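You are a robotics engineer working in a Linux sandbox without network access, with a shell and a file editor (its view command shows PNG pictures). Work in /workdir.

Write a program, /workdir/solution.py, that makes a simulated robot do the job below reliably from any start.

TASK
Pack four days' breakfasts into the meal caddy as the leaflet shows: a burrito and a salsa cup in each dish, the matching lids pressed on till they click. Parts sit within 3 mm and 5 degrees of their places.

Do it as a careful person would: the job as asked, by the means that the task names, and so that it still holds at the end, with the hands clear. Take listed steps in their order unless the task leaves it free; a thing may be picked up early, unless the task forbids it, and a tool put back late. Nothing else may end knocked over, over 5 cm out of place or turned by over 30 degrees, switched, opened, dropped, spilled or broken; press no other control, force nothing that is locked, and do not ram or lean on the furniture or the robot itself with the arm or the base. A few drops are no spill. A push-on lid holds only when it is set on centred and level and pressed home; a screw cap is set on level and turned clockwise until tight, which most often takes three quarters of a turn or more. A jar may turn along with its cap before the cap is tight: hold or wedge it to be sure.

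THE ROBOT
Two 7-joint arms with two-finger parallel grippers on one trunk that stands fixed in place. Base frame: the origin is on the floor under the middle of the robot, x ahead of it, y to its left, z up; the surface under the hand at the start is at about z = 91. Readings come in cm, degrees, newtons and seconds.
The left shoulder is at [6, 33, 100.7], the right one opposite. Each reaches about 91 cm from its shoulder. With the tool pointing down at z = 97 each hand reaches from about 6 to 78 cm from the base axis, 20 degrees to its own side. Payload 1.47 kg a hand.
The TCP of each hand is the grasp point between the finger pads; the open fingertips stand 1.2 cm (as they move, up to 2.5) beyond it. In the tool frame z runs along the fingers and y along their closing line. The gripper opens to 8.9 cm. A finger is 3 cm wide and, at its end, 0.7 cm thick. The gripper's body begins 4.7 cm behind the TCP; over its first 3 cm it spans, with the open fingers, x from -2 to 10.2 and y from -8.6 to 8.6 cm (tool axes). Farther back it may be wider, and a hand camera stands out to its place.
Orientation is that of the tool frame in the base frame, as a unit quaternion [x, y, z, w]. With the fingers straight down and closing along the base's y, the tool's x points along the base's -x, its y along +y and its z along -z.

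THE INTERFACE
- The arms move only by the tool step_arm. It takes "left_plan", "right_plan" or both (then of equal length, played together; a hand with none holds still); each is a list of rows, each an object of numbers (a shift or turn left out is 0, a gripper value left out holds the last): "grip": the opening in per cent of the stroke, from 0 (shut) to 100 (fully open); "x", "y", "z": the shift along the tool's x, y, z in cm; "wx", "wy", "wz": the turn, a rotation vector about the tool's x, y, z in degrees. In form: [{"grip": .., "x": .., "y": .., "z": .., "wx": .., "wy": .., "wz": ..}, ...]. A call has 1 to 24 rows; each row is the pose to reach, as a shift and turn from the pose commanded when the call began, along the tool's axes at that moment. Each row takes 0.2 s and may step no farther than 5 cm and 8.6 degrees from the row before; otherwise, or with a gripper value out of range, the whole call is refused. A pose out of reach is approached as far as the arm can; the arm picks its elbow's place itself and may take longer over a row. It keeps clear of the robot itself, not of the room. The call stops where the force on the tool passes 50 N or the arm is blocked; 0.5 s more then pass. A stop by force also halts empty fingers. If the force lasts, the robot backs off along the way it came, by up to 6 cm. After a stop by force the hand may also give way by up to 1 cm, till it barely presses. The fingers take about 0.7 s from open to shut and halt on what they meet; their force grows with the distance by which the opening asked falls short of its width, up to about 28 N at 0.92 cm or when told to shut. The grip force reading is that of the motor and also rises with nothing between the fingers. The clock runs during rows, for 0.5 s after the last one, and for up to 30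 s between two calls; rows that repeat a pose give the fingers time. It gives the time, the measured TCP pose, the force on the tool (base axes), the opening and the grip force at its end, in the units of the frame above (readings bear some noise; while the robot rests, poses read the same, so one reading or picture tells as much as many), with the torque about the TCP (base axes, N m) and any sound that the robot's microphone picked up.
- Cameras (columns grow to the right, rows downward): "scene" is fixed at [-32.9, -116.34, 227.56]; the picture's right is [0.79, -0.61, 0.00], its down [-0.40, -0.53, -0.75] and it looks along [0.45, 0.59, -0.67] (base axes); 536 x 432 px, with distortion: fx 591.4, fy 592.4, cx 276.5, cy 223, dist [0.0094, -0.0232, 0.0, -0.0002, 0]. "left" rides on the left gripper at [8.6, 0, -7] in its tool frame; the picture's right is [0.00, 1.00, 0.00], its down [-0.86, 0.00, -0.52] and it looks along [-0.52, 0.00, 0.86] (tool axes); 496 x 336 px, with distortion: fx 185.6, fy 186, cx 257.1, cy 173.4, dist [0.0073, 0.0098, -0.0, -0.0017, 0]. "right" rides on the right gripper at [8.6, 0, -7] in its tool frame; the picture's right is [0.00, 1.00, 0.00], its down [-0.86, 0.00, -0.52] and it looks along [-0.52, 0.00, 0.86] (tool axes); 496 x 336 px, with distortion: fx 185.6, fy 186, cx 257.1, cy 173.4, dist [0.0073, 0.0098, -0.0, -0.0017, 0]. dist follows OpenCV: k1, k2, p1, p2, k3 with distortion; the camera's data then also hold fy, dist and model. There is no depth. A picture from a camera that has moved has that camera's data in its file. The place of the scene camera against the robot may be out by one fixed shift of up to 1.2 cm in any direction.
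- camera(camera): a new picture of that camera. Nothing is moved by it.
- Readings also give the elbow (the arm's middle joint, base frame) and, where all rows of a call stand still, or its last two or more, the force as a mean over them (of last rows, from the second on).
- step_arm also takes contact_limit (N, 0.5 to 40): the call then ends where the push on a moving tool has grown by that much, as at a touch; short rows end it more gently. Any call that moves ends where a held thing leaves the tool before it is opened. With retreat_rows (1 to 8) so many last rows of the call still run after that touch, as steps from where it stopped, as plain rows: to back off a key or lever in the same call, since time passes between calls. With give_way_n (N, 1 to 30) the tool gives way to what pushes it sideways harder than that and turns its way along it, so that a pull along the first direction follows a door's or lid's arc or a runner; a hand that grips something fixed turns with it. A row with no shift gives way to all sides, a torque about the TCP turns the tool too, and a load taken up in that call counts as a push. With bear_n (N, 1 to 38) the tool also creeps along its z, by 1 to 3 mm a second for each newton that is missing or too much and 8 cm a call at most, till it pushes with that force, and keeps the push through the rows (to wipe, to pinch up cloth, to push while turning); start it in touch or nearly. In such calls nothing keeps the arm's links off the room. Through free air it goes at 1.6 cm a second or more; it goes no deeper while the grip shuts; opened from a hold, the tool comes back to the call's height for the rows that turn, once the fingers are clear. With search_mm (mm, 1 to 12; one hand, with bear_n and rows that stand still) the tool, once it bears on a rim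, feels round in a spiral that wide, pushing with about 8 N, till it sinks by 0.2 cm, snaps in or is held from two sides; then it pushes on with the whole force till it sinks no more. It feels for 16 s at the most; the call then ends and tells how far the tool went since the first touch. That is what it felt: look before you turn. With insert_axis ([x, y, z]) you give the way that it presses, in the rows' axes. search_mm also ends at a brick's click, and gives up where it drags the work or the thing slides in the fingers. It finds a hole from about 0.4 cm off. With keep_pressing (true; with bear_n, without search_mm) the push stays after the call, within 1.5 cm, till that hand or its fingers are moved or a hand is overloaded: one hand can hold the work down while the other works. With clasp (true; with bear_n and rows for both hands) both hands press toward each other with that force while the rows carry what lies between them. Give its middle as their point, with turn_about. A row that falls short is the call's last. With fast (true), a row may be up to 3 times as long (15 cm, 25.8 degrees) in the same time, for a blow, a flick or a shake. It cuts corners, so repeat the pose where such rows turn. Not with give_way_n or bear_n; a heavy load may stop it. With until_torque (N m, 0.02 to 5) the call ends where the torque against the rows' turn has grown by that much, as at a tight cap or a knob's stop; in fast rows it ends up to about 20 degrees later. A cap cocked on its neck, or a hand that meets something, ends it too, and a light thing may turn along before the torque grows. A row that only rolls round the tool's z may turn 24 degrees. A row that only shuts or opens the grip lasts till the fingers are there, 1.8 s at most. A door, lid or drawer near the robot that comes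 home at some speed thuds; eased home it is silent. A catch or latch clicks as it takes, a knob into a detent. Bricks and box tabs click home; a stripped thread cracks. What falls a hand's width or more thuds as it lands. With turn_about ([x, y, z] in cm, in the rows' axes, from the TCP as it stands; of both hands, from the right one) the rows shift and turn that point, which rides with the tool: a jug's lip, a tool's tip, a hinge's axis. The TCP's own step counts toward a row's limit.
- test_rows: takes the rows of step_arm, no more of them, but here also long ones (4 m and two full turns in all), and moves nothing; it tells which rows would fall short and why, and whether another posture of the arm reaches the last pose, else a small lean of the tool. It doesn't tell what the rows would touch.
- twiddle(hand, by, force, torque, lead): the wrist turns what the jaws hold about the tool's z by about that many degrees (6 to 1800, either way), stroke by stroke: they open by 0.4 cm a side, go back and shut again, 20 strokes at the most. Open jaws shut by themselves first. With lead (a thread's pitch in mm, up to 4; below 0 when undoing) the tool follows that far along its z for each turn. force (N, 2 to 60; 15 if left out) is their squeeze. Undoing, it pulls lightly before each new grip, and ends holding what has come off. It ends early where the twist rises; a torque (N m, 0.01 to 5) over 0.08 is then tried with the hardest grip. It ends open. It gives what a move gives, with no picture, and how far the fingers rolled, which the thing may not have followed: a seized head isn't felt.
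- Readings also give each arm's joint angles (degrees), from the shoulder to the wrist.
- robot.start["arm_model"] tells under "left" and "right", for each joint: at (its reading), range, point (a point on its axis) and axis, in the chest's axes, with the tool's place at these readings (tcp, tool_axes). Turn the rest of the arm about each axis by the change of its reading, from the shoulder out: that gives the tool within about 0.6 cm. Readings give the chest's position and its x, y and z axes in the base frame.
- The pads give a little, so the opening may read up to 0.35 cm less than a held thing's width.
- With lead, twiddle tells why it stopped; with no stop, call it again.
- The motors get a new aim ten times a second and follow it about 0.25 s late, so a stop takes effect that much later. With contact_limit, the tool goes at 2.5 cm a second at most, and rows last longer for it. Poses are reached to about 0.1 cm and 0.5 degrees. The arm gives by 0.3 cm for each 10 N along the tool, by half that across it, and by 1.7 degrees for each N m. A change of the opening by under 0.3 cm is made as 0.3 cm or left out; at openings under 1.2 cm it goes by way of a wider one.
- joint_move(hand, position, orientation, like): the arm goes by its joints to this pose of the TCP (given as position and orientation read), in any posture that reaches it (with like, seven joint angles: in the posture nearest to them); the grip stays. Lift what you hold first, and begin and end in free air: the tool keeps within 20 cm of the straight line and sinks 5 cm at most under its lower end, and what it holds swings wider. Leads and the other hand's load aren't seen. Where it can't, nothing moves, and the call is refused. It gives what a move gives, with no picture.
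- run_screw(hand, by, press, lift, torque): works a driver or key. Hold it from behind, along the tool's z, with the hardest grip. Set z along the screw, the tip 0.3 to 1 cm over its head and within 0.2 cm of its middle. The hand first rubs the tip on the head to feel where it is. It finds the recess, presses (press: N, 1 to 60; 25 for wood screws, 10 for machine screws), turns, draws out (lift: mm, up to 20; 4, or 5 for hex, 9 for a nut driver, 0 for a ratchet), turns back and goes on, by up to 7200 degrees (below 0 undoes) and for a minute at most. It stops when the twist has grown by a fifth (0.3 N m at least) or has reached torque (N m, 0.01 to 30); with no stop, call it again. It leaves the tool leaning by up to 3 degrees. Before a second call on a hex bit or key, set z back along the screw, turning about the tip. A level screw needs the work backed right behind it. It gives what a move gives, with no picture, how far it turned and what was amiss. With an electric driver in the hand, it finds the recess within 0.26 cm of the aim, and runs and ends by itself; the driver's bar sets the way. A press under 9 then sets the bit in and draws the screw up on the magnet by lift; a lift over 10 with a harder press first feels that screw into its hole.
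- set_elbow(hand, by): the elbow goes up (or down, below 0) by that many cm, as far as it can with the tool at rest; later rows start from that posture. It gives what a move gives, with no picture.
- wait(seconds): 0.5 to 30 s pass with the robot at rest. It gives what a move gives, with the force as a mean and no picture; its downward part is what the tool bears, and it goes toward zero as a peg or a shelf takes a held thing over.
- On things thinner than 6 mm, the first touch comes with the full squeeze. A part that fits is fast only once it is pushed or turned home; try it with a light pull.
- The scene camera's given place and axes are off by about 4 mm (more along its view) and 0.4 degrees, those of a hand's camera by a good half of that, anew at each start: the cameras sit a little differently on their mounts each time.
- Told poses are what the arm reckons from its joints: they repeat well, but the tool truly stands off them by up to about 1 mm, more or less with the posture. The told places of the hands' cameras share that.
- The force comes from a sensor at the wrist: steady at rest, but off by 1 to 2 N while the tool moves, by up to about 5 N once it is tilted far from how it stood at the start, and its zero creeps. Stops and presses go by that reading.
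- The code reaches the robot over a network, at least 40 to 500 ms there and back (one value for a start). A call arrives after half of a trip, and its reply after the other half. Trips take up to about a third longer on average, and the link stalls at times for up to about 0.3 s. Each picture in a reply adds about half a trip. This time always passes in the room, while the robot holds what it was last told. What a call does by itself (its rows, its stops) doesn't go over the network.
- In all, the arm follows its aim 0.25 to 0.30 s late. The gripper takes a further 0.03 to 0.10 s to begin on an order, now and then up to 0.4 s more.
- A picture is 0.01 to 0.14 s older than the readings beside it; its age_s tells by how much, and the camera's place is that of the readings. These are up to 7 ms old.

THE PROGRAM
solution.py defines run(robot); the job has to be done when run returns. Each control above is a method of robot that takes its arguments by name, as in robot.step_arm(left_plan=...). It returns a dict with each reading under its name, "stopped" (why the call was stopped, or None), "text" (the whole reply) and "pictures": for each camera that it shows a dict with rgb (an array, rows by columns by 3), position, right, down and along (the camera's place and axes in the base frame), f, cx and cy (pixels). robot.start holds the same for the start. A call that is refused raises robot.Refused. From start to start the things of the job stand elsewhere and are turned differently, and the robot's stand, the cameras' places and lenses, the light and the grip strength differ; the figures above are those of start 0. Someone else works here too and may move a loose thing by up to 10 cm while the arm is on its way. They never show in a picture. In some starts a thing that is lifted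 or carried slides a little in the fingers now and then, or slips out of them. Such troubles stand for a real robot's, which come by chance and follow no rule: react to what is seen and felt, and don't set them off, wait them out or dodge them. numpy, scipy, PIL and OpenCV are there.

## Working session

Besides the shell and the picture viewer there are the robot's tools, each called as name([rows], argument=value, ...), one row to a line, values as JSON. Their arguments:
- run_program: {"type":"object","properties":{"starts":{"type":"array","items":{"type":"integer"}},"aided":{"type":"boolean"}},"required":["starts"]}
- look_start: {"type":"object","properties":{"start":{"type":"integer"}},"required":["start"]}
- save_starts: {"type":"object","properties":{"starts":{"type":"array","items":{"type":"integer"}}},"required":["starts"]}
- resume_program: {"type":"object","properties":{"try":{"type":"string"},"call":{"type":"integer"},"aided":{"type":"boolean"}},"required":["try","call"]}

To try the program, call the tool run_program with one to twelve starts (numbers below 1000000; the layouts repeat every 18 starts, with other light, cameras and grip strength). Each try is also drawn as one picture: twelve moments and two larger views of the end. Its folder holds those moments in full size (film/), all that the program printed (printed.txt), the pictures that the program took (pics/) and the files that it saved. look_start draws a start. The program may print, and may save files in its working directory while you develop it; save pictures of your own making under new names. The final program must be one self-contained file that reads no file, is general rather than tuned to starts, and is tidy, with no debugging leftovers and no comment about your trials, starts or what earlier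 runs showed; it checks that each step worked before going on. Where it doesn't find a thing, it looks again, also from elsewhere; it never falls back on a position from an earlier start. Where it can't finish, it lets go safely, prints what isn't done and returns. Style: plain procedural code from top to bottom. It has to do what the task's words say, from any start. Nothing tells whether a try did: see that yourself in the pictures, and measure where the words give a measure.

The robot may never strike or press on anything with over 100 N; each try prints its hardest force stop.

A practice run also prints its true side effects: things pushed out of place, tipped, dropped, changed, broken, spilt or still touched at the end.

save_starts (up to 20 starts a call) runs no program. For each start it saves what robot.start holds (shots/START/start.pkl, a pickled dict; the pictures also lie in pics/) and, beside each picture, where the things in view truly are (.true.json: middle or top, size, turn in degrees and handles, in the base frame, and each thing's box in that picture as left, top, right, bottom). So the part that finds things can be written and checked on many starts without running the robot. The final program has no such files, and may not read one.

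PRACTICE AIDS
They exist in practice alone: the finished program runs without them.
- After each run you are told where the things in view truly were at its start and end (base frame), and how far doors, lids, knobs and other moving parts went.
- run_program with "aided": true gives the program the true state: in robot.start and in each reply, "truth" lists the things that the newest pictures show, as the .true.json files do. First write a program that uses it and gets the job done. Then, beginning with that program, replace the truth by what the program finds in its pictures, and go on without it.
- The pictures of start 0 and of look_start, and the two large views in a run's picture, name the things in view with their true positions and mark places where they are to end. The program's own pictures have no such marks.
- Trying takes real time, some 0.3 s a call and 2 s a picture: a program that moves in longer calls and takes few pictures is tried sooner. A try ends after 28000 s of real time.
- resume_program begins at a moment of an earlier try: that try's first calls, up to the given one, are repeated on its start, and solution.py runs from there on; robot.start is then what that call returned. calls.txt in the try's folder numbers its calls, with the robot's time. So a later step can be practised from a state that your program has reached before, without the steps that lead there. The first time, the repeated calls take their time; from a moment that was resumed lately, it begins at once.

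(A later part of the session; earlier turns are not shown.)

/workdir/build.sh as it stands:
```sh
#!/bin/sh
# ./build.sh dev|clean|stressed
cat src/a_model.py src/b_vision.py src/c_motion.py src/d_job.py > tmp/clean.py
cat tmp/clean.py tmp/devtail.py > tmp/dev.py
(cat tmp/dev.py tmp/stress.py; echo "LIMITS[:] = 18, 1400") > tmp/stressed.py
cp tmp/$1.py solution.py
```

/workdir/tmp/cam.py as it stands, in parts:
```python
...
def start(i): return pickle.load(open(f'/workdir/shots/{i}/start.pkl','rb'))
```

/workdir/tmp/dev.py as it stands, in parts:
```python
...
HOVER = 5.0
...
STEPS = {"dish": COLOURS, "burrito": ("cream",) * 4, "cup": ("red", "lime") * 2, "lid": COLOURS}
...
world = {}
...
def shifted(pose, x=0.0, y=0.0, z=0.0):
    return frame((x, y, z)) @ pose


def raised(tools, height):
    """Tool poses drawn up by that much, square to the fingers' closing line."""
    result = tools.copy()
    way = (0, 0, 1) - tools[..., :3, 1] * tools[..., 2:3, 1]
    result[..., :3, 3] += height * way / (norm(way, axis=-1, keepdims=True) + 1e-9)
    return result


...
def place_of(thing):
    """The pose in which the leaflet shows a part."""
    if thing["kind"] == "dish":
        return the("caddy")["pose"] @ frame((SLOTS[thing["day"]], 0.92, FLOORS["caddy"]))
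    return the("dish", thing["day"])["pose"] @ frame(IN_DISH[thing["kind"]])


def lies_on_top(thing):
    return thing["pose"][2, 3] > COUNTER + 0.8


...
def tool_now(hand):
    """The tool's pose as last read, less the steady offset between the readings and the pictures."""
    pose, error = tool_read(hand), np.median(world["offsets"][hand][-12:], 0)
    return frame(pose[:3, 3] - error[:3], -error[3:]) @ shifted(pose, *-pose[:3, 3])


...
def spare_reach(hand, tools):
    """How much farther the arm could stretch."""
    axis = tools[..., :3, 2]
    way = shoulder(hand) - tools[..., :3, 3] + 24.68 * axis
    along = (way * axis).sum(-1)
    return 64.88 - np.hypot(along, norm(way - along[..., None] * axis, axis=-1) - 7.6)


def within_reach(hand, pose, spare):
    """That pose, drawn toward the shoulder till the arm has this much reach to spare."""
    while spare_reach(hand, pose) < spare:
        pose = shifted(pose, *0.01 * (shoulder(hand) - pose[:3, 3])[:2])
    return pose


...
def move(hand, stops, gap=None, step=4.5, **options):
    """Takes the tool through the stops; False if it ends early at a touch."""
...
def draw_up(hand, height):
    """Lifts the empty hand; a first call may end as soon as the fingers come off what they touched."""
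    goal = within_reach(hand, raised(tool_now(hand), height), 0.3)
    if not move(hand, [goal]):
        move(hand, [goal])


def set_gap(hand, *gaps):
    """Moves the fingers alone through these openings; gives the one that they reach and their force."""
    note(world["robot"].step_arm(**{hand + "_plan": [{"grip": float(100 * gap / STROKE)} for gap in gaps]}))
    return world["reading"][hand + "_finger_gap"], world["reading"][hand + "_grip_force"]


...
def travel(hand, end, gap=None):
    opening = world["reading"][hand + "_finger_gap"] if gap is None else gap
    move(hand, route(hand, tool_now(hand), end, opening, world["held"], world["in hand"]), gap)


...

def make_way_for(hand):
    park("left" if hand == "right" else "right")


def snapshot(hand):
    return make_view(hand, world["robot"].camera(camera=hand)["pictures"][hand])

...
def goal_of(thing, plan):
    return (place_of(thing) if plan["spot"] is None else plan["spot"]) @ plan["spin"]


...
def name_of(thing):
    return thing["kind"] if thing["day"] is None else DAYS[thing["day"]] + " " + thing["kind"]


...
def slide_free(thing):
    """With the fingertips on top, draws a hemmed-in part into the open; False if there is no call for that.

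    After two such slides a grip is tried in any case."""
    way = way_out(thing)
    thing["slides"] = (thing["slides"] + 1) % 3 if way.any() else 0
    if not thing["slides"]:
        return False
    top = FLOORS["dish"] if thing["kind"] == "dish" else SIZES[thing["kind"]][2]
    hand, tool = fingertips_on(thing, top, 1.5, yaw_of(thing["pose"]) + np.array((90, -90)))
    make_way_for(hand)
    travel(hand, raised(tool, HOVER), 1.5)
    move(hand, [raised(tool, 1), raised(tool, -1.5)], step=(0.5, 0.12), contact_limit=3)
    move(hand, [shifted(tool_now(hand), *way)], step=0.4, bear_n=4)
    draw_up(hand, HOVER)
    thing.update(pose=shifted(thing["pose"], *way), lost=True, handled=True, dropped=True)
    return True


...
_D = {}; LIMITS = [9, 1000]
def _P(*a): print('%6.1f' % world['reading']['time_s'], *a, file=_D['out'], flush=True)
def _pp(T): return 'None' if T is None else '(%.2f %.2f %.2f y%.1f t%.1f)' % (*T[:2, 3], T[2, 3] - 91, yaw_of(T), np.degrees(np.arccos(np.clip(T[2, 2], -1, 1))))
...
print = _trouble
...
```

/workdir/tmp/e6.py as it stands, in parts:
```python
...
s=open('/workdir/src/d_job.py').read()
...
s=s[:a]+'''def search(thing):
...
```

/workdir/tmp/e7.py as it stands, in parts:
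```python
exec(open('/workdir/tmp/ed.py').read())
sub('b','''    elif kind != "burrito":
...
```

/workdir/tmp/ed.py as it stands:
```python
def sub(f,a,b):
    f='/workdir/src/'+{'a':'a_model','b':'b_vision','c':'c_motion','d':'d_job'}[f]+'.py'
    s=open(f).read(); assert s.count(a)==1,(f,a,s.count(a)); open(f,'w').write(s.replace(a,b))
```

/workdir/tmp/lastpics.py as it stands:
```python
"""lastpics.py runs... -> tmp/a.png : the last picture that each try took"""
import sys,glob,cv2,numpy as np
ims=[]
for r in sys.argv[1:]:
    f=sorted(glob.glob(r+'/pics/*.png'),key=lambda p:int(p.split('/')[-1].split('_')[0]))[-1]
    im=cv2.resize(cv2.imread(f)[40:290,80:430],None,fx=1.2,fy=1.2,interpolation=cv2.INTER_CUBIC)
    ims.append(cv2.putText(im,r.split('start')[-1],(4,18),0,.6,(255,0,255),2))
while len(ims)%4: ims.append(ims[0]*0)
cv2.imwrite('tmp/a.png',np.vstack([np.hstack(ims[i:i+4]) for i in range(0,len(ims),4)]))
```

```bash
cd /workdir && cat tmp/ends.py; cat tmp/ends2.py; head -2 tmp/e025.txt; cat > tmp/e028.txt <<'EOF'
212|57.6 2.9 -95|59.8 15.7 -95,59.0 7.0 -95,58.3 -1.5 -95,57.5 -10.0 -95|54.8 -9.8 -5,55.6 -1.4 -4,57.2 15.9 -4,56.4 7.3 -5|64.7 -2.1,65.4 6.5,66.3 15.0,63.9 -10.6|59.8 15.7 -95,59.0 7.0 -95,58.3 -1.5 -95
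213|53.7 -6.7 -95|55.8 6.0 -95,55.0 -2.6 -95,54.4 -11.0 -95,53.7 -19.8 -95|51.1 -19.6 -4,53.3 6.3 -4,51.8 -10.8 -4,52.4 -2.4 -3|60.9 -11.5,60.2 -20.3,62.3 5.5,61.5 -3.1|55.8 6.0 -95,55.0 -2.6 -95,54.4 -11.0 -94
214|54.1 -2.5 -93|55.9 10.4 -93,55.4 1.8 -93,55.0 -6.8 -93,54.4 -15.3 -93|53.2 10.6 -4,52.4 -6.6 -2,51.8 -15.3 -5,52.8 1.9 -3|61.5 -7.0,60.9 -15.6,62.4 10.2,61.8 1.6|55.9 10.4 -93,55.4 1.8 -93,55.0 -6.8 -93
215|50.1 -2.4 -89|51.0 10.6 -89,51.1 1.9 -89,51.3 -6.6 -89,51.4 -15.3 -89|48.5 1.8 3,48.3 10.6 1,48.6 -6.7 2,48.8 -15.4 2|57.7 -6.6,57.6 2.0,57.4 10.7,57.9 -15.2|51.0 10.6 -89,51.1 1.9 -89,51.3 -6.6 -89
216|43.2 4.0 -88|43.9 17.0 -88,44.2 8.4 -88,44.5 -0.3 -88,44.7 -8.8 -88|41.7 -0.3 3,41.5 8.3 3,41.2 16.9 3,42.1 -8.9 4|50.9 0.0,51.2 -8.6,50.4 17.3,50.7 8.6|43.9 17.0 -88,44.2 8.4 -88,44.5 -0.3 -88
217|61.5 -2.3 -92|62.9 10.6 -92,62.6 1.9 -92,62.4 -6.5 -92,62.2 -15.3 -92|59.9 2.0 -3,59.5 -15.2 -1,60.3 10.7 -2,59.8 -6.5 -1|69.4 10.3,69.1 1.8,68.8 -6.8,68.7 -15.4|62.9 10.6 -92,62.6 1.9 -92,62.4 -6.5 -92
218|61.2 -7.2 -80|60.0 5.7 -80,61.5 -2.9 -80,63.0 -11.2 -80,64.5 -19.7 -80|60.4 -11.8 10,58.9 -3.5 9,57.4 5.3 11,61.8 -20.2 10|66.3 6.9,70.8 -18.5,69.4 -10.1,67.9 -1.7|60.0 5.7 -80,61.5 -2.9 -80,63.0 -11.2 -80
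219|47.4 -7.4 -84|47.0 5.5 -84,48.0 -3.1 -84,48.9 -11.6 -84,49.8 -20.2 -84|44.4 5.3 6,46.3 -11.9 6,45.4 -3.4 7,47.2 -20.4 7|55.5 -10.8,56.3 -19.5,53.5 6.3,54.5 -2.4|47.0 5.5 -84,48.0 -3.1 -84,48.9 -11.6 -84
220|54.5 9.7 -175|67.4 9.9 -175,58.9 9.0 -175,50.4 8.4 -175,41.8 7.6 -175|50.1 11.1 -86,41.6 10.3 -84,67.3 12.5 -86,58.7 11.7 -84|51.1 2.0,42.4 1.1,68.0 3.4,59.5 2.7|67.4 9.9 -175,58.9 9.0 -175,50.4 8.4 -175
221|60.8 -7.8 -87|61.1 5.1 -87,61.6 -3.4 -87,62.1 -11.9 -87,62.6 -20.6 -87|59.4 -12.3 2,60.0 -21.0 4,58.4 4.9 4,58.9 -3.5 4|68.5 -11.6,69.1 -20.4,68.1 -3.0|61.1 5.1 -87,61.6 -3.4 -87,62.1 -11.9 -87,62.6 -20.6 -87
222|49.4 -8.2 -94|51.3 4.6 -94,50.8 -4.0 -94,50.2 -12.6 -94,49.6 -21.2 -93|47.0 -21.2 -2,48.2 -3.9 -5,48.7 4.7 -3,47.7 -12.5 -3|57.8 4.2,56.1 -21.6,56.6 -13.1,57.2 -4.5|51.3 4.6 -94,50.8 -4.0 -94,50.2 -12.6 -94
223|54.2 -1.5 -100|57.5 11.0 -100,56.0 2.5 -100,54.4 -5.8 -100,53.0 -14.4 -100|50.3 -14.0 -8,53.3 3.0 -10,54.8 11.4 -8,51.9 -5.4 -10|60.8 -7.0,59.4 -15.5,63.8 10.0,62.3 1.4|57.5 11.0 -100,56.0 2.5 -100,54.4 -5.8 -100
EOF
python3 tmp/ends.py tmp/e028.txt; python3 tmp/ends2.py tmp/e028.txt; python3 tmp/lastpics.py runs/028*
```

```text
"""ends.py file : lines 'start | caddy x y yaw | dishes | burritos | cups | lids' copied from the reported true end places"""
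import sys, numpy as np
S=(-12.9,-4.3,4.3,12.9)
for line in open(sys.argv[1]):
    if not line.strip(): continue
    n,c,d,b,u,l=line.split('|'); A=lambda s,k:np.array(s.replace(',',' ').split(),float).reshape(-1,k)
    c=A(c,3)[0]; d=A(d,3); b=A(b,3); u=A(u,2); l=A(l,3)
    v=np.polyfit(S,d[:,:2],1)[0]; yaw=np.degrees(np.arctan2(v[1],v[0])); yaw=c[2]+np.clip((yaw-c[2]+180)%360-180,-.5,.5)
    a=np.radians(yaw); R=np.array([[np.cos(a),-np.sin(a)],[np.sin(a),np.cos(a)]]); out=n; worst=0
    for name,P,y in (('dish',d,1.0),('bur',b,1-2.65),('cup',u,7.48),('lid',l,1.0)):
        q=(P[:,:2]-c[:2])@R; e=[min(np.hypot(p[0]-s,p[1]-y) for s in S) for p in q]
        t=0 if name=='cup' else np.abs((P[:,2]-yaw-90*(name=='bur')+90)%180-90).max() if name=='bur' else np.abs((P[:,2]-yaw+180)%360-180).max()
        out+=' %s %s/%.0f'%(name,','.join('%.1f'%(10*x) for x in e),t); worst=max(worst,*e)
    print(out,' worst mm %.1f'%(10*worst))
import sys, numpy as np
np.set_printoptions(precision=1,suppress=True,linewidth=200)
S=np.array((-12.9,-4.3,4.3,12.9)); D=[];B=[];U=[]
for line in sum((open(f).readlines() for f in sys.argv[1:]),[]):
    n,c,d,b,u,l=line.split('|'); A=lambda s,k:np.array(s.replace(',',' ').split(),float).reshape(-1,k)
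    c=A(c,3)[0]; d=A(d,3); b=A(b,3); u=A(u,2)
    v=np.polyfit(S,d[:,:2],1)[0]; yaw=np.degrees(np.arctan2(v[1],v[0])); yaw=c[2]+np.clip((yaw-c[2]+180)%360-180,-.5,.5)
    a=np.radians(yaw); R=np.array([[np.cos(a),-np.sin(a)],[np.sin(a),np.cos(a)]])
    q=(d[:,:2]-c[:2])@R; e=10*(q-np.c_[S,[1]*4]); D.append(e); o=[]
    for P,y,L in ((b,-2.65,B),(u,6.48,U)):
        p=(P[:,:2]-c[:2])@R; r=np.full((4,2),np.nan)
        for x in p: k=np.argmin(abs(S-x[0])); r[k]=10*(x-q[k]-(0,y))
        L.append(r)
    f=lambda r:' '.join('%4.1f,%4.1f'%tuple(x) for x in r)
    print(n,'D',f(e),' B',f(B[-1]),' U',f(U[-1]))
D,B,U=map(np.array,(D,B,U))
for n,X in (('dish',D),('bur in dish',B),('cup in dish',U),('bur in caddy',B+D),('cup in caddy',U+D)):
    print(n,'mean',np.nanmean(X,(0,1)),'sd',np.nanstd(X,(0,1)),'max %.1f'%np.nanmax(np.hypot(*X.T)),'by day',np.nanmean(X,0).ravel())
200|61.2 -7.2 -80|60.0 5.6 -80,61.4 -2.8 -80,63.0 -11.1 -80,64.5 -19.7 -80|60.4 -11.7 11,58.8 -3.3 11,57.3 5.1 10,62.0 -20.3 11|66.3 6.8,70.9 -18.6,69.4 -10.0,67.7 -1.8|60.0 5.6 -80,61.4 -2.8 -80,63.0 -11.1 -80
201|47.4 -7.4 -84|47.1 5.5 -84,48.1 -3.0 -84,48.9 -11.6 -84,49.8 -20.2 -84|47.2 -20.5 6,46.2 -11.9 7,45.4 -3.3 7,44.5 5.3 8|53.5 6.2,54.4 -2.4,55.3 -10.9,56.2 -19.6|47.1 5.5 -84,48.1 -3.0 -84,48.9 -11.6 -84
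212 dish 0.7,1.0,0.9,0.6/0 bur 0.2,1.6,1.0,0.7/1 cup 0.6,0.4,1.4,0.1/0 lid 0.7,1.0,0.9/0  worst mm 1.6
213 dish 1.0,1.1,0.8,1.7/0 bur 1.9,2.1,1.0,1.2/2 cup 1.2,1.6,1.2,0.9/0 lid 1.0,1.1,0.8/1  worst mm 2.1
214 dish 1.0,0.9,1.6,1.4/0 bur 1.3,2.2,0.9,1.0/2 cup 2.8,2.2,2.7,2.3/0 lid 1.0,0.9,1.6/0  worst mm 2.8
215 dish 1.4,0.7,1.5,0.9/0 bur 1.4,1.4,0.8,1.6/2 cup 0.6,0.9,0.9,1.1/0 lid 1.4,0.7,1.5/0  worst mm 1.6
216 dish 1.3,1.5,1.7,1.1/0 bur 0.5,1.0,0.8,1.5/2 cup 1.1,1.3,2.1,1.7/0 lid 1.3,1.5,1.7/0  worst mm 2.1
217 dish 0.6,0.7,1.3,0.9/0 bur 0.8,0.5,1.2,0.8/1 cup 1.2,0.1,0.6,0.7/0 lid 0.6,0.7,1.3/0  worst mm 1.3
218 dish 0.7,1.3,0.9,0.7/0 bur 1.1,2.6,1.2,0.3/1 cup 0.9,1.0,0.9,1.0/0 lid 0.7,1.3,0.9/0  worst mm 2.6
219 dish 0.3,1.1,0.5,0.8/0 bur 0.6,0.9,1.4,0.5/1 cup 2.1,1.1,0.9,1.5/0 lid 0.3,1.1,0.5/0  worst mm 2.1
220 dish 0.8,0.9,1.2,0.7/0 bur 1.4,1.3,1.0,0.6/1 cup 2.6,1.0,0.2,1.0/0 lid 0.8,0.9,1.2/0  worst mm 2.6
221 dish 0.7,0.7,1.4,0.5/0 bur 1.1,2.4,0.8,1.0/1 cup 0.6,1.8,1.1/0 lid 0.7,0.7,1.4,0.5/0  worst mm 2.4
222 dish 0.5,1.2,1.0,0.8/1 bur 2.6,1.9,1.2,2.6/2 cup 0.9,1.0,1.2,1.1/0 lid 0.5,1.2,1.0/0  worst mm 2.6
223 dish 0.5,0.8,1.1,0.9/0 bur 0.9,0.4,1.0,0.9/2 cup 0.5,1.1,1.2,0.3/0 lid 0.5,0.8,1.1/0  worst mm 1.2
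212 D -0.4, 0.6  0.9, 0.3  0.2, 0.9 -0.4, 0.4  B  0.3, 0.4 -0.7, 0.3  1.4,-0.5  0.4,-0.6  U  1.2, 0.6 -0.7,-0.6  0.3,-0.5  0.3,-0.5
213 D  0.7, 0.8  1.1,-0.3 -0.7, 0.4  1.6, 0.5  B -1.0, 1.3  0.1, 0.4  0.1, 0.4  0.1, 0.4  U -0.2, 0.4 -0.2, 0.4 -0.2, 0.4 -0.2, 0.4
214 D -0.8, 0.6 -0.7, 0.5 -0.6, 1.4 -1.4, 0.3  B -0.5,-0.6  0.5, 0.5 -0.5, 0.4  1.5, 0.5  U -1.7, 0.2 -1.7,-0.8 -1.7, 0.2 -0.7, 0.3
215 D -0.8, 1.1  0.2, 0.7 -0.8, 1.3  0.2, 0.9  B -0.4,-0.5  0.6, 0.5  0.6,-0.5  0.6, 0.5  U  0.0,-0.8  0.1, 0.2  1.0,-0.8  0.1, 0.2
216 D -0.7, 1.1 -0.7, 1.4  0.4, 1.6 -0.6, 1.0  B  0.2,-0.5  0.2,-0.5 -0.9,-1.5  0.2, 0.5  U -1.0, 0.3  0.0, 0.2 -1.0,-0.7  0.0, 0.2
217 D -0.3, 0.6  0.7,-0.1 -1.3, 0.1  0.8, 0.5  B -0.3, 0.5 -0.3,-0.5  0.7, 0.5 -0.3,-0.5  U  1.3, 0.3 -0.7, 0.2  1.3,-0.7 -0.7, 0.2
218 D -0.1, 0.7  1.2, 0.5 -0.5, 0.7 -0.2, 0.6  B -0.6, 0.2  1.4,-0.1  1.4,-0.1  0.2,-1.0  U -0.8,-0.7 -0.6, 0.3  0.4, 0.1 -0.8,-0.7
219 D  0.3,-0.0  0.9, 0.6  0.4, 0.4  0.8, 0.0  B -0.8, 0.4  0.2, 0.3  0.2, 0.3 -0.8, 0.4  U -0.9, 0.7  0.1, 0.6 -0.8, 1.7  0.1, 0.6
220 D  0.3,-0.7 -0.2, 0.8 -1.0,-0.6 -0.6,-0.2  B -1.3, 0.5 -0.4,-0.6  0.6,-0.7 -0.4,-0.6  U -0.3, 0.5 -0.5,-1.5 -1.4,-0.4 -0.3, 0.5
221 D  0.4, 0.5 -0.5, 0.6 -1.3, 0.6 -0.2, 0.5  B  0.4,-0.6 -0.6,-0.5  2.4,-0.7  2.5, 0.3  U  nan, nan -0.2, 0.3  0.7,-0.7  1.8, 0.2
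222 D  0.0, 0.5  0.2, 1.2  0.4, 0.9  0.6, 0.6  B  0.7, 0.5  0.7, 0.5  0.7, 1.5  1.7, 0.6  U -0.3, 0.3  0.8,-0.6  0.8,-0.6 -0.3, 0.3
223 D  0.1, 0.5  0.5, 0.7 -1.0,-0.5  0.1, 0.9  B  0.8,-0.8 -0.2,-1.0  0.5, 1.2  0.8,-0.8  U -1.2,-1.0 -0.3,-0.8  0.6, 0.3 -0.4, 0.1
dish mean [-0.1  0.5] sd [0.7 0.5] max 1.7 by day [-0.1  0.5  0.3  0.6 -0.5  0.6  0.1  0.5]
bur in dish mean [0.3 0. ] sd [0.8 0.6] max 2.5 by day [-0.2  0.1  0.1 -0.1  0.6  0.   0.5 -0. ]
cup in dish mean [-0.2 -0. ] sd [0.8 0.6] max 1.9 by day [-0.4  0.1 -0.3 -0.2 -0.  -0.2 -0.1  0.2]
bur in caddy mean [0.2 0.6] sd [0.9 0.7] max 2.6 by day [-0.3  0.6  0.4  0.5  0.1  0.6  0.6  0.5]
cup in caddy mean [-0.3  0.5] sd [1.  0.7] max 2.8 by day [-0.5  0.6 -0.   0.4 -0.5  0.5 -0.   0.7]
```

View /workdir/tmp/a.png

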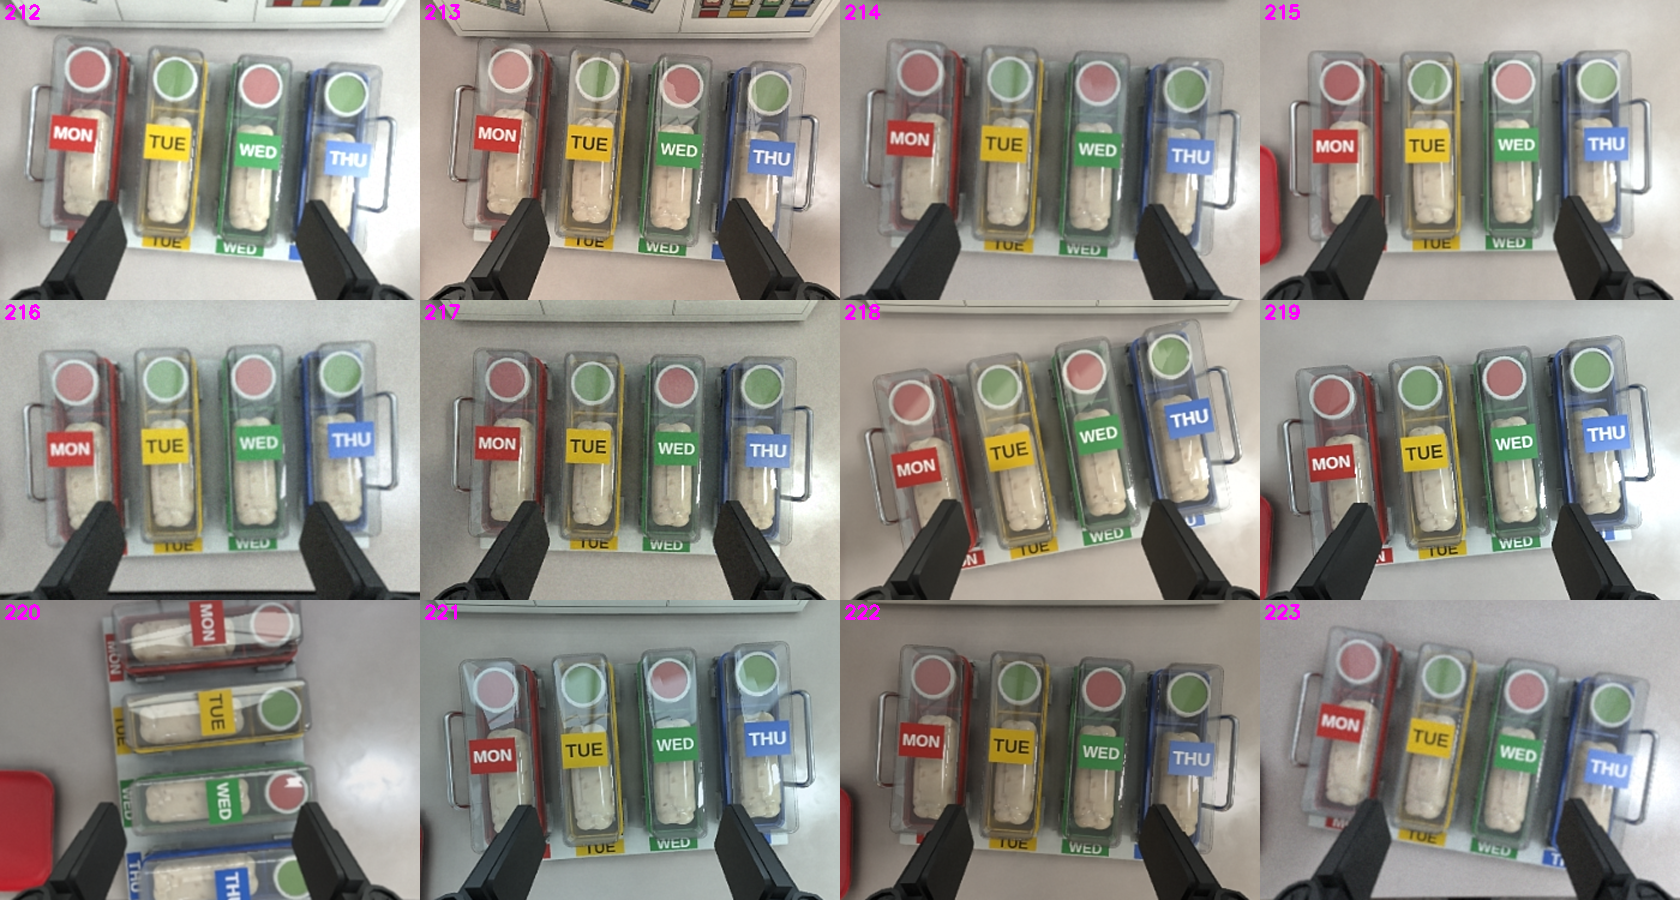

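```bash
cd /workdir; cat tmp/devtail.py | head -90; grep -n "cup" runs/028_start214/out.txt | cut -c1-220 | head -40
```

```text
# ---- development logging
import pickle, time, traceback, zlib
np.set_printoptions(suppress=True, precision=2, linewidth=200)
_run = run
_D = {}; LIMITS = [9, 1000]
def _P(*a): print('%6.1f' % world['reading']['time_s'], *a, file=_D['out'], flush=True)
def _pp(T): return 'None' if T is None else '(%.2f %.2f %.2f y%.1f t%.1f)' % (*T[:2, 3], T[2, 3] - 91, yaw_of(T), np.degrees(np.arccos(np.clip(T[2, 2], -1, 1))))
def _wrap(name, after, before=None):
    f = globals().get(name)
    if f is None: return
    def g(*a, **k):
        b = before(*a) if before else None; _D['fits'] = _D.get('fits', [])[-40:]; n = _D['n'] = _D.get('n', 0)
        r = f(*a, **k)
        try: after(r, b, ' '.join(_D['fits'][len(_D['fits']) - min(_D['n'] - n, 6):]), *a)
        except Exception as e: _P('logerr', name, repr(e))
        return r
    globals()[name] = g
def _fit(r, b, f, *a): _D['fits'].append('%.2f' % r[1]); _D['n'] += 1
def _tr(t):
    tr = _D.get('truth')
    if not tr or t['pose'] is None: return ''
    c = carried(t['pose'], np.array([[0, 0, SIZES[t['kind']][2] / 2]]))[0]
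    x = [x for x in tr if x['name'].split()[-1] == t['kind'] and norm(x['centre'] - c) < 4]
    return 'est-true %s dyaw %.1f tilt %s' % (c - x[0]['centre'], 0 if t['kind'] == 'cup' else wrapped(2 * (yaw_of(t['pose']) - x[0]['yaw'] - 90)) / 2 if t['kind'] == 'burrito' else wrapped(yaw_of(t['pose']) - x[0]['yaw']), x[0]['tilt']) if x else ''
_wrap('fit', _fit)
_wrap('find', lambda r, b, f, t, *a: _P('find', name_of(t), r, _pp(t['pose']), f, 's%.2f' % t['sense'], _tr(t)))
_wrap('find_fallen', lambda r, b, f, t, *a: _P('FALLEN', name_of(t), r, _pp(t['pose']), f, _tr(t)))
_wrap('follow', lambda r, b, f, t, v: (apart(b, t['pose']) > .25 or apart(b, v['tool']) < 4.2 and t['kind'] != 'caddy' or t['kind'] == 'caddy' and apart(b, t['pose']) > .1) and _P('  follow', name_of(t), offset(b, t['pose'])[[0, 1, 5]], f, _tr(t)), lambda t, v: t['pose'])
_wrap('doubt', lambda r, b, f, t, v: r > .5 and _P('  DOUBT', name_of(t), '%.2f' % r))
_wrap('fit_in_fingers', lambda r, b, f, t, v: _P('  fingers', None if r is None else offset(v['tool'] @ world['in hand'], r @ world['bias'])[[0, 1, 2, 3, 5]], f))
_wrap('follow_held', lambda r, b, f, t, v: _P('  held', 'SLID %s' % offset(b, world['in hand'])[1:4] if b is not world['in hand'] else '', _tr(t)), lambda *a: world['in hand'])
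_wrap('put_down', lambda r, b, f, t, p: _P('  put', name_of(t), 'LOST' * bool(t['lost']), offset(place_of(t), t['pose'])[[0, 1, 2, 5]], f[-4:], _tr(t)))
_wrap('choose_plan', lambda r, b, f, t: _P('PLAN', name_of(t), 'try', t['tries'], r['hand'], 'cost %.1f' % r['cost'], 'take', _pp(t['pose'] @ r['grip']), 'put', _pp(goal_of(t, r) @ r['grip']), 'RELAY' * (r['spot'] is not None), r['roll'] or ''))
_wrap('in_reach', lambda r, b, f, h, s: r or _P('  UNREACHABLE', _D['last']['text'][:260], world['reading'][h + '_joint angles']))
_wrap('set_gap', lambda r, b, f, h, *g: _P('  gap %.2f -> %.2f' % (g[-1], r[0]), world['reading'][h + '_grip_force'], 'N'))
_wrap('lower', lambda r, b, f, t, p, tool: _P('  lower', np.round(r, 2), 'touch' if world['reading']['stopped'] else 'free', offset(tool, tool_now(p['hand']))))
_wrap('way_out', lambda r, b, f, t: r.any() and _P('WAYOUT', name_of(t), _pp(t['pose']), r))
_wrap('slide_free', lambda r, b, f, t: r and _P('SLIDE', name_of(t)))
_wrap('tip_upright', lambda r, b, f, t, p: _P('TIPPED', name_of(t), p['roll']))
_wrap('ease_over', lambda r, b, f, t, h: _P('  eased', world['reading']['stopped'], _pp(b), _pp(tool_now(h))), lambda t, h: tool_now(h))
_wrap('find_roll', lambda r, b, f, t, v: _P('  roll', roll_of('burrito', t['pose']), _tr(t)))
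_wrap('press', lambda r, b, f, t: _P('  press', r))
_wrap('survey', lambda r, b, f: _P('leaflet', np.array(world['leaflet']), *[offset(world['told mount'][h], world['mount'][h]) for h in SIDE]))
def _trouble(*a, **k):
    if not k: _P('TROUBLE', *a); _D['troubles'] = _D.get('troubles', 0) + 1
    __builtins__['print'](*a, **k) if isinstance(__builtins__, dict) else __builtins__.print(*a, **k)
print = _trouble
class _Abort(Exception): pass
class _Rec:
    def __init__(s, robot): s.r = robot; s.start = robot.start; s.Refused = robot.Refused; s.log = [robot.start]; s.n = 0
    def __getattr__(s, name):
        def g(**k):
            if _D.get('troubles', 0) > LIMITS[0] or world['reading']['time_s'] > LIMITS[1]: raise _Abort()
            try: r = getattr(s.r, name)(**k)
            except s.Refused as e: s.log.append((name, k, str(e))); _P('REFUSED', name, str(e)[:200]); raise
            s.log.append((name, k, r)); _D['last'] = r
            if r.get('truth'): _D['truth'] = r['truth']['things'] if isinstance(r['truth'], dict) else r['truth']
            if name == 'camera': s.n += 1; _P('  pic', s.n, 'call', len(s.log) - 1)
            if r.get('heard'): _P('  HEARD', r['heard'])
            return r
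        return g
def run(robot, out=None):
    _D['out'] = out or open('out.txt', 'w'); rec = _Rec(robot)
    try: _run(rec)
    except _Abort: print('DEV ABORT')
    finally:
        if out is None: open('rec.pkz', 'wb').write(zlib.compress(pickle.dumps(rec.log), 1))
21:  17.0 find MON cup True (48.98 -36.53 -0.00 y0.6 t0.0) 0.91 s0.00 
22:  17.0 find TUE cup True (39.97 -58.44 -0.00 y-0.5 t0.0) 0.89 s0.00 
23:  17.0 find WED cup True (37.85 0.54 -0.00 y-0.4 t0.0) 0.89 s0.00 
24:  17.0 find THU cup True (43.71 -50.83 -0.00 y-0.1 t0.0) 0.91 s0.00 
154: 261.9 PLAN WED cup try 1 right cost 0.0 take (37.94 0.56 4.54 y-91.2 t180.0) put (61.35 -7.10 6.14 y-153.0 t180.0)  
156: 266.1   follow WED cup [0.11 0.02 0.02] 0.95 
174: 288.8   put WED cup  [-0.08  0.02 -0.   29.86] 0.97 
175: 288.8 PLAN THU cup try 1 right cost 0.1 take (43.76 -50.80 4.54 y-90.9 t180.0) put (60.97 -15.77 6.14 y-168.2 t180.0)  
177: 292.4   follow THU cup [ 0.04 -0.06 -0.01] 0.95 
192: 314.6   put THU cup  [-0.1   0.01 -0.   14.72] 0.97 
193: 314.6 PLAN TUE cup try 1 right cost 0.5 take (39.99 -58.69 4.76 y-90.6 t170.0) put (61.60 1.38 6.36 y-153.3 t170.0)  
195: 319.3   follow TUE cup [ 0.02 -0.04  0.01] 0.95 
210: 345.9   put TUE cup  [-0.07 -0.09 -0.   29.73] 0.96 
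211: 345.9 PLAN MON cup try 1 right cost 1.4 take (48.99 -37.00 4.88 y-89.2 t162.0) put (62.12 9.70 6.48 y-138.1 t162.0)  
213: 349.4   follow MON cup [ 0.06 -0.08  0.01] 0.95 
228: 372.7   put MON cup  [-0.14 -0.01 -0.   45.21] 0.96 
```

```bash
cd /workdir && cat > tmp/corr.py <<'EOF'
import sys,re,glob, numpy as np
np.set_printoptions(precision=2,suppress=True,linewidth=200)
S=np.array((-12.9,-4.3,4.3,12.9)); rows={k:[] for k in ('dish','burrito','cup')}
for f in sys.argv[1:]:
  for line in open(f):
    n,c,d,b,u,l=line.split('|'); A=lambda s,k:np.array(s.replace(',',' ').split(),float).reshape(-1,k)
    c=A(c,3)[0]; d=A(d,3); b=A(b,3); u=A(u,2)
    v=np.polyfit(S,d[:,:2],1)[0]; yaw=np.degrees(np.arctan2(v[1],v[0])); yaw=c[2]+np.clip((yaw-c[2]+180)%360-180,-.5,.5)
    a=np.radians(yaw); R=np.array([[np.cos(a),-np.sin(a)],[np.sin(a),np.cos(a)]])
    q=(d[:,:2]-c[:2])@R; T={'dish':10*(q-np.c_[S,[1]*4])}
    for P,y,kind in ((b,-2.65,'burrito'),(u,6.48,'cup')):
        p=(P[:,:2]-c[:2])@R; r=np.full((4,2),np.nan)
        for x in p: k=np.argmin(abs(S-x[0])); r[k]=10*(x-q[k]-(0,y))
        T[kind]=r
    txt=open(glob.glob('runs/%s_start%s/out.txt'%(f[-7:-4],n))[0]).read()
    for kind in T:
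        for k,day in enumerate(('MON','TUE','WED','THU')):
            m=re.findall(r'put %s %s (?:LOST)? ?\[([^\]]*)\]'%(day,kind),txt)
            e=np.array(m[-1].split(),float)[:2]*10
            if np.abs(e).max()<5 and np.isfinite(T[kind][k]).all(): rows[kind].append((int(n),k,*T[kind][k],*e,*T['dish'][k]))
for kind,r in rows.items():
    r=np.array(r); print(kind,len(r),'true mean/sd',r[:,2:4].mean(0),r[:,2:4].std(0),'seen',r[:,4:6].mean(0),r[:,4:6].std(0),'diff sd',(r[:,2:4]-r[:,4:6]).std(0),'corr',[np.corrcoef(r[:,2+i],r[:,4+i])[0,1].round(2) for i in (0,1)],'corr with dish',[np.corrcoef(r[:,4+i],r[:,6+i])[0,1].round(2) for i in (0,1)])
    m=np.array([r[r[:,0]==n][:,2:6].mean(0) for n in np.unique(r[:,0])]); print('   per-run mean sd (true xy, seen xy)',m.std(0),'corr',np.corrcoef(m[:,0],m[:,2])[0,1].round(2)); print('   true x',m[:,0]); print('   seen x',m[:,2])
EOF
python3 tmp/corr.py tmp/e025.txt tmp/e028.txt; grep -h "put .* burrito\|PLAN .* burrito" runs/028_start221/out.txt | cut -c1-160
```

```text
 170.8 PLAN MON burrito try 1 left cost 0.2 take (48.41 28.26 3.90 y178.3 t180.0) put (58.37 4.91 5.10 y-176.4 t180.0)  
 190.9   put MON burrito  [ 0.09 -0.07  0.    0.17] 0.92 
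 190.9 PLAN TUE burrito try 1 left cost 0.8 take (47.47 21.08 4.13 y176.1 t170.0) put (58.55 -3.62 5.33 y-176.6 t170.0)  
 214.2   put TUE burrito  [ 0.08 -0.2   0.    0.2 ] 0.87 
 214.2 PLAN WED burrito try 1 left cost 2.9 take (48.87 42.88 4.25 y178.9 t162.0) put (59.14 -12.17 5.45 y-176.3 t162.0)  
 239.0   put WED burrito  [ 0.17 -0.02 -0.   -0.6 ] 0.92 
 239.0 PLAN THU burrito try 1 left cost 8.4 take (48.24 35.73 4.31 y175.3 t141.0) put (59.37 -20.86 5.51 y-176.6 t141.0)  
 265.6   put THU burrito  [ 0.23  0.08 -0.    0.73] 0.87 Traceback (most recent call last):
  File "/workdir/tmp/corr.py", line 19, in <module>
    e=np.array(m[-1].split(),float)[:2]*10
               ~^^^^
IndexError: list index out of range
```

```bash
cd /workdir && sed -i "s/            e=np.array(m\[-1\]/            if not m: continue\n            e=np.array(m[-1]/" tmp/corr.py && python3 tmp/corr.py tmp/e025.txt tmp/e028.txt
```

```text
dish 95 true mean/sd [-0.06  0.49] [0.71 0.52] seen [0.15 0.23] [0.41 0.44] diff sd [0.56 0.59] corr [np.float64(0.61), np.float64(0.26)] corr with dish [np.float64(0.61), np.float64(0.26)]
   per-run mean sd (true xy, seen xy) [0.45 0.36 0.25 0.23] corr 0.56
   true x [-0.16  0.36 -0.63 -0.39 -0.22  0.02  0.3  -0.32  1.14  0.12 -0.21 -0.67  0.02  0.67 -0.86 -0.32 -0.4  -0.02  0.11  0.61 -0.39 -0.39  0.29 -0.08]
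   seen x [ 0.23  0.32 -0.1   0.03  0.15  0.18  0.82 -0.08  0.05  0.1   0.17 -0.28  0.5   0.3  -0.23  0.23  0.02  0.2   0.12  0.45 -0.05 -0.15  0.17  0.5 ]
burrito 96 true mean/sd [ 0.08 -0.03] [0.81 0.65] seen [ 0.44 -0.26] [0.76 0.55] diff sd [0.63 0.56] corr [np.float64(0.68), np.float64(0.58)] corr with dish [np.float64(0.03), np.float64(0.06)]
   per-run mean sd (true xy, seen xy) [0.51 0.37 0.55 0.25] corr 0.73
   true x [ 0.82 -0.    0.08  0.69 -0.22 -0.16 -0.37 -0.16 -0.47 -1.    0.2  -0.53  0.35 -0.18  0.25  0.32 -0.1  -0.04  0.58 -0.32 -0.35  1.19  0.95  0.48]
   seen x [ 1.02  0.05  0.12  0.78 -0.05  0.85  0.9  -0.2  -0.35 -0.07  1.05 -0.22  0.5   0.62  0.9   0.07 -0.35  0.45  0.68 -0.03 -0.02  1.43  1.6   0.75]
cup 94 true mean/sd [-0.16 -0.04] [0.74 0.67] seen [-0.04 -0.09] [0.48 0.49] diff sd [0.47 0.46] corr [np.float64(0.78), np.float64(0.73)] corr with dish [np.float64(0.05), np.float64(-0.03)]
   per-run mean sd (true xy, seen xy) [0.51 0.4  0.35 0.28] corr 0.85
   true x [ 0.38  0.12 -0.55 -0.5   0.4   0.54 -0.45 -0.53 -0.34  0.07  0.07 -1.03  0.29 -0.23 -1.45  0.3  -0.47  0.27 -0.47 -0.41 -0.6   0.78  0.22 -0.34]
   seen x [ 0.35  0.2  -0.02 -0.47  0.4   0.22 -0.15 -0.03 -0.25  0.43 -0.23 -0.4  -0.05  0.   -0.98  0.05  0.    0.15 -0.33 -0.42 -0.23  0.57  0.48 -0.2 ]
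```

```bash
cd /workdir && cat tmp/stress.py; cat tmp/sg; grep -n "TROUBLE\|DROP\|SLIDE\|WAYOUT" runs/027_start88/out.txt | cut -c1-170 | head -20
```

```text
# ---- stress test: the practice build opens its own fingers mid-carry to exercise the recovery code
DROP = {'dish': .2, 'burrito': .25, 'cup': .2, 'lid': .55}; REDO = .03
_travel = travel
def _rng():
    return _D.setdefault('rng', np.random.default_rng(int(world['robot'].start['pictures']['left']['rgb'].sum())))
def travel(hand, end, gap=None):
    t = world['held']
    if t and not t.get('tested') and not world['dazzled']:
        t['tested'] = True
        if _rng().random() < DROP[t['kind']]:
            stops = route(hand, tool_now(hand), end, world['reading'][hand + '_finger_gap'], t, world['in hand'])
            poses = path_through(hand, [tool_now(hand)] + stops, 4.5)
            poses = poses[:max(2, int(np.ceil(len(poses) * _rng().uniform(.4, 1))))]
            while len(poses) > 24:
                note(world['robot'].step_arm(**rows_for(hand, poses[:20]))); poses = poses[20:]
            rows = rows_for(hand, poses); rows[hand + '_plan'][-1]['grip'] = 100 * (GRIPS[t['kind']][0] + .5) / STROKE
            note(world['robot'].step_arm(**rows)); _P('TESTDROP', name_of(t), _pp(t['pose']))
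            t['lost'], t['dropped'], world['held'] = True, True, None
            raise RuntimeError('test drop')
    _travel(hand, end, gap)
_put = put_down
def put_down(thing, plan):
    if plan['spot'] is None and not thing.get('redone') and thing['kind'] in ('burrito', 'cup'):
        thing['redone'] = True
        if _rng().random() < 2 * REDO:
            plan = {**plan, 'spin': frame((0, -.4, 0) if thing['kind'] == 'burrito' else (.33, 0, 0)) @ plan['spin']}; _P('TESTOFF', name_of(thing))
    _put(thing, plan)
#!/bin/sh
# sg RUN "name" t0 t1 : short story of one part
grep -h "$2" /workdir/runs/$1/out.txt | awk -v a=$3 -v b=$4 '$1>=a && $1<=b' | sed 's/\( -\?[01]\.[0-9][0-9]\)\{3,\}//; s/est-true/e/; s/  */ /g; s/ put (.*)//; s/the fingers met something on the way down/MET/; s/\([ (-]\|\[\)0\./\1./g' | cut -c1-125
32:  37.7 TESTDROP WED dish (54.83 -6.80 6.21 y-93.3 t0.4)
33:  37.7 TROUBLE WED dish: test drop
76: 123.7 TESTDROP THU dish (62.55 23.51 6.17 y-75.7 t0.4)
77: 123.7 TROUBLE THU dish: test drop
106: 185.8 TESTDROP TUE dish (46.47 13.43 21.02 y177.2 t0.4)
107: 185.8 TROUBLE TUE dish: test drop
171: 287.7 TESTDROP WED burrito (53.54 -2.36 6.78 y-93.0 t0.1)
172: 287.7 TROUBLE WED burrito: test drop
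180: 300.0 WAYOUT WED burrito (53.16 -0.46 4.30 y-93.7 t90.0) [ 7.98 -0.52  0.  ]
181: 313.6 SLIDE WED burrito
192: 321.1 WAYOUT WED burrito (54.75 -2.77 4.91 y-93.9 t179.2) [-7.98  0.55  0.  ]
193: 335.5 SLIDE WED burrito
198: 340.1 TROUBLE WED dish: the fingers met something on the way down
208: 362.0 TROUBLE WED dish: the fingers met something on the way down
220: 391.8 TROUBLE WED dish: the fingers met something on the way down
230: 411.3 TROUBLE WED dish: the fingers met something on the way down
239: 430.6 TROUBLE WED dish: the fingers met something on the way down
247: 455.6 TROUBLE WED dish: the fingers met something on the way down
256: 477.0 TROUBLE WED dish: the fingers met something on the way down
267: 500.2 TROUBLE WED dish: the fingers met something on the way down
```

```bash
cd /workdir && diff -r src tmp/src028 && echo "src unchanged since 028" && ls runs | tail -3 && sed -n 171,210p runs/027_start88/out.txt | cut -c1-170
```

```text
src unchanged since 028
028_start221
028_start222
028_start223
 287.7 TESTDROP WED burrito (53.54 -2.36 6.78 y-93.0 t0.1)
 287.7 TROUBLE WED burrito: test drop
 289.6   gap 5.62 -> 5.64 0.0 N
 298.7   pic 46 call 183
 300.0   pic 47 call 185
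 300.0   roll 90 est-true [-0.05  0.24 -0.1 ] dyaw -0.7 tilt 90
 300.0 FALLEN WED burrito True (53.16 -0.46 4.30 y-93.7 t90.0) 0.91 0.00 0.00 0.91 0.87 0.65 est-true [-0.05  0.24 -0.1 ] dyaw -0.7 tilt 90
 300.0   follow caddy [-0.1  -0.26  0.34] 0.81 est-true [-0.08  0.05  0.05] dyaw -0.1 tilt 0
 300.0   follow TUE burrito [-0.22 -0.14  2.2 ] 0.91 est-true [-0.11  0.15  0.  ] dyaw -0.9 tilt 0
 300.0 WAYOUT WED burrito (53.16 -0.46 4.30 y-93.7 t90.0) [ 7.98 -0.52  0.  ]
 313.6 SLIDE WED burrito
 315.7   pic 48 call 191
 317.2   pic 49 call 193
 317.2   roll 180 est-true [-0.18 -0.27 -0.7 ] dyaw -1.2 tilt 104
 317.2 FALLEN WED burrito True (54.52 -2.97 4.80 y-94.2 t180.0) 0.28 0.84 0.82 0.34 0.38 0.80 est-true [-0.18 -0.27 -0.7 ] dyaw -1.2 tilt 104
 317.2   follow WED dish [0.47 0.1  0.33] 0.64 est-true [ 0.1  -0.16 -0.6 ] dyaw -0.4 tilt 15
 317.2   follow TUE burrito [-0.02  0.06  1.02] 0.90 est-true [-0.05 -0.03 -0.1 ] dyaw 0.1 tilt 3
 319.8   pic 50 call 195
 321.1   pic 51 call 197
 321.1 FALLEN WED dish True (54.87 -6.89 1.90 y-93.1 t17.0) 0.39 0.45 0.47 0.48 0.44 0.48 est-true [-0.06 -0.01  0.05] dyaw -0.1 tilt 15
 321.1   follow WED burrito [ 0.22  0.21 -0.29] 0.64 est-true [ 0.07 -0.07 -0.59] dyaw -0.9 tilt 104
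 321.1 WAYOUT WED burrito (54.75 -2.77 4.91 y-93.9 t179.2) [-7.98  0.55  0.  ]
 335.5 SLIDE WED burrito
 335.5 PLAN WED dish try 5 right cost 3.9 take (54.80 -7.71 4.61 y177.0 t163.0) put (54.71 -6.79 4.04 y176.8 t180.0)  
 337.2   pic 52 call 204
 337.2   follow WED dish [-0.04 -0.05 -0.19] 0.96 est-true [-0.09 -0.01 -0.09] dyaw -0.1 tilt 13
 337.2   follow caddy [0.12 0.13 0.3 ] 0.78 est-true [ 0.05 -0.08  0.05] dyaw 0.1 tilt 0
 340.1 TROUBLE WED dish: the fingers met something on the way down
 341.1   gap 7.46 -> 7.48 0.1 N
 352.7   pic 53 call 211
 354.2   pic 54 call 213
 354.2 FALLEN WED dish True (54.86 -6.93 1.80 y-93.1 t11.9) 0.44 0.41 0.46 0.43 0.79 0.42 est-true [-0.06 -0.06 -0.02] dyaw -0.1 tilt 13
 354.2 PLAN WED dish try 7 right cost 5.5 take (55.04 -7.57 4.80 y176.9 t164.8) put (54.98 -6.90 4.26 y176.8 t170.0)  
 359.2   pic 55 call 216
 359.2   follow WED dish [ 0.14  0.01 -0.33] 0.96 est-true [-0.04 -0.18 -0.14] dyaw -0.4 tilt 13
 359.2   follow caddy [ 0.13  0.09 -0.25] 0.68 est-true [ 0.05 -0.17  0.05] dyaw -0.5 tilt 0
 359.2   follow MON burrito [ 0.35  0.14 -1.59] 0.75 est-true [ 0.1  -0.34  0.  ] dyaw -0.9 tilt 0
 362.0 TROUBLE WED dish: the fingers met something on the way down
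 363.9   gap 7.86 -> 7.84 0.1 N
 376.9   pic 56 call 223
```

```bash
cd /workdir && cat > tmp/e1.py <<'EOF'
exec(open('/workdir/tmp/ed.py').read())
sub('d', '''    After two such slides a grip is tried in any case."""''', '''    A burrito on the dishes would wedge, so it is pushed from behind. After two slides a grip is tried anyway."""''')
sub('d', '''    make_way_for(hand)
    travel(hand, raised(tool, HOVER), 1.5)
    move(hand, [raised(tool, 1), raised(tool, -1.5)], step=(0.5, 0.12), contact_limit=3)
    move(hand, [shifted(tool_now(hand), *way)], step=0.4, bear_n=4)
    draw_up(hand, HOVER)
''', '''    behind = shifted(tool, *(0, 0, -2.1) - 8.5 * way / norm(way))
    make_way_for(hand)
    if thing["kind"] == "burrito" and lies_on_top(thing) and spare_reach(hand, raised(behind, HOVER)) > 0.5:
        travel(hand, raised(behind, HOVER), 1.5)
        if not move(hand, [behind], step=0.3, contact_limit=2.5):
            draw_up(hand, 0.5)
        move(hand, [shifted(tool_now(hand), *way + way / norm(way))], step=0.4, contact_limit=5)
    else:
        travel(hand, raised(tool, HOVER), 1.5)
        move(hand, [raised(tool, 1), raised(tool, -1.5)], step=(0.5, 0.12), contact_limit=3)
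        move(hand, [shifted(tool_now(hand), *way)], step=0.4, bear_n=4)
    draw_up(hand, HOVER)
''')
EOF
python3 tmp/e1.py && ./build.sh dev && cat > tmp/gap.py <<'EOF'

# ---- practice test: the build lets burritos go over the gap between two dishes, and ends after the burrito step
LIMITS[:] = 12, 800
STEPS['cup'] = STEPS['lid'] = ()
_the = the
def the(kind, day=None):
    return {'packed': False} if kind in ('cup', 'lid') else _the(kind, day)
_put = put_down
def put_down(thing, plan):
    rng = _D.setdefault('rng', np.random.default_rng(int(world['robot'].start['pictures']['left']['rgb'].sum())))
    full = [d for d in range(4) if _the('burrito', d)['packed']]
    if thing['kind'] == 'burrito' and plan['spot'] is None and not thing.get('tested') and len(full) in (1, 3):
        thing['tested'] = True
        gaps = [g for g in range(3) if g in full or g + 1 in full]
        g = min(gaps, key=lambda g: abs(g + .5 - thing['day']) + rng.random() * 1.5)
        dx = (g + .5 - thing['day']) * 8.6 + rng.uniform(-.7, .7)
        tool = goal_of(thing, plan) @ inv(world['in hand'])
        tool = shifted(tool, *place_of(thing)[:3, :3] @ (dx, rng.uniform(-2.5, 1.5), 5))
        travel(plan['hand'], within_reach(plan['hand'], tool, 1))
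        world['held'] = None; thing['lost'] = thing['dropped'] = True
        set_gap(plan['hand'], 5); _P('TESTDROP', name_of(thing), _pp(thing['pose']))
        raise RuntimeError('test drop')
    _put(thing, plan)
EOF
cat tmp/dev.py tmp/gap.py > solution.py && python3 -c "import solution"
```

```text
(no output)
```

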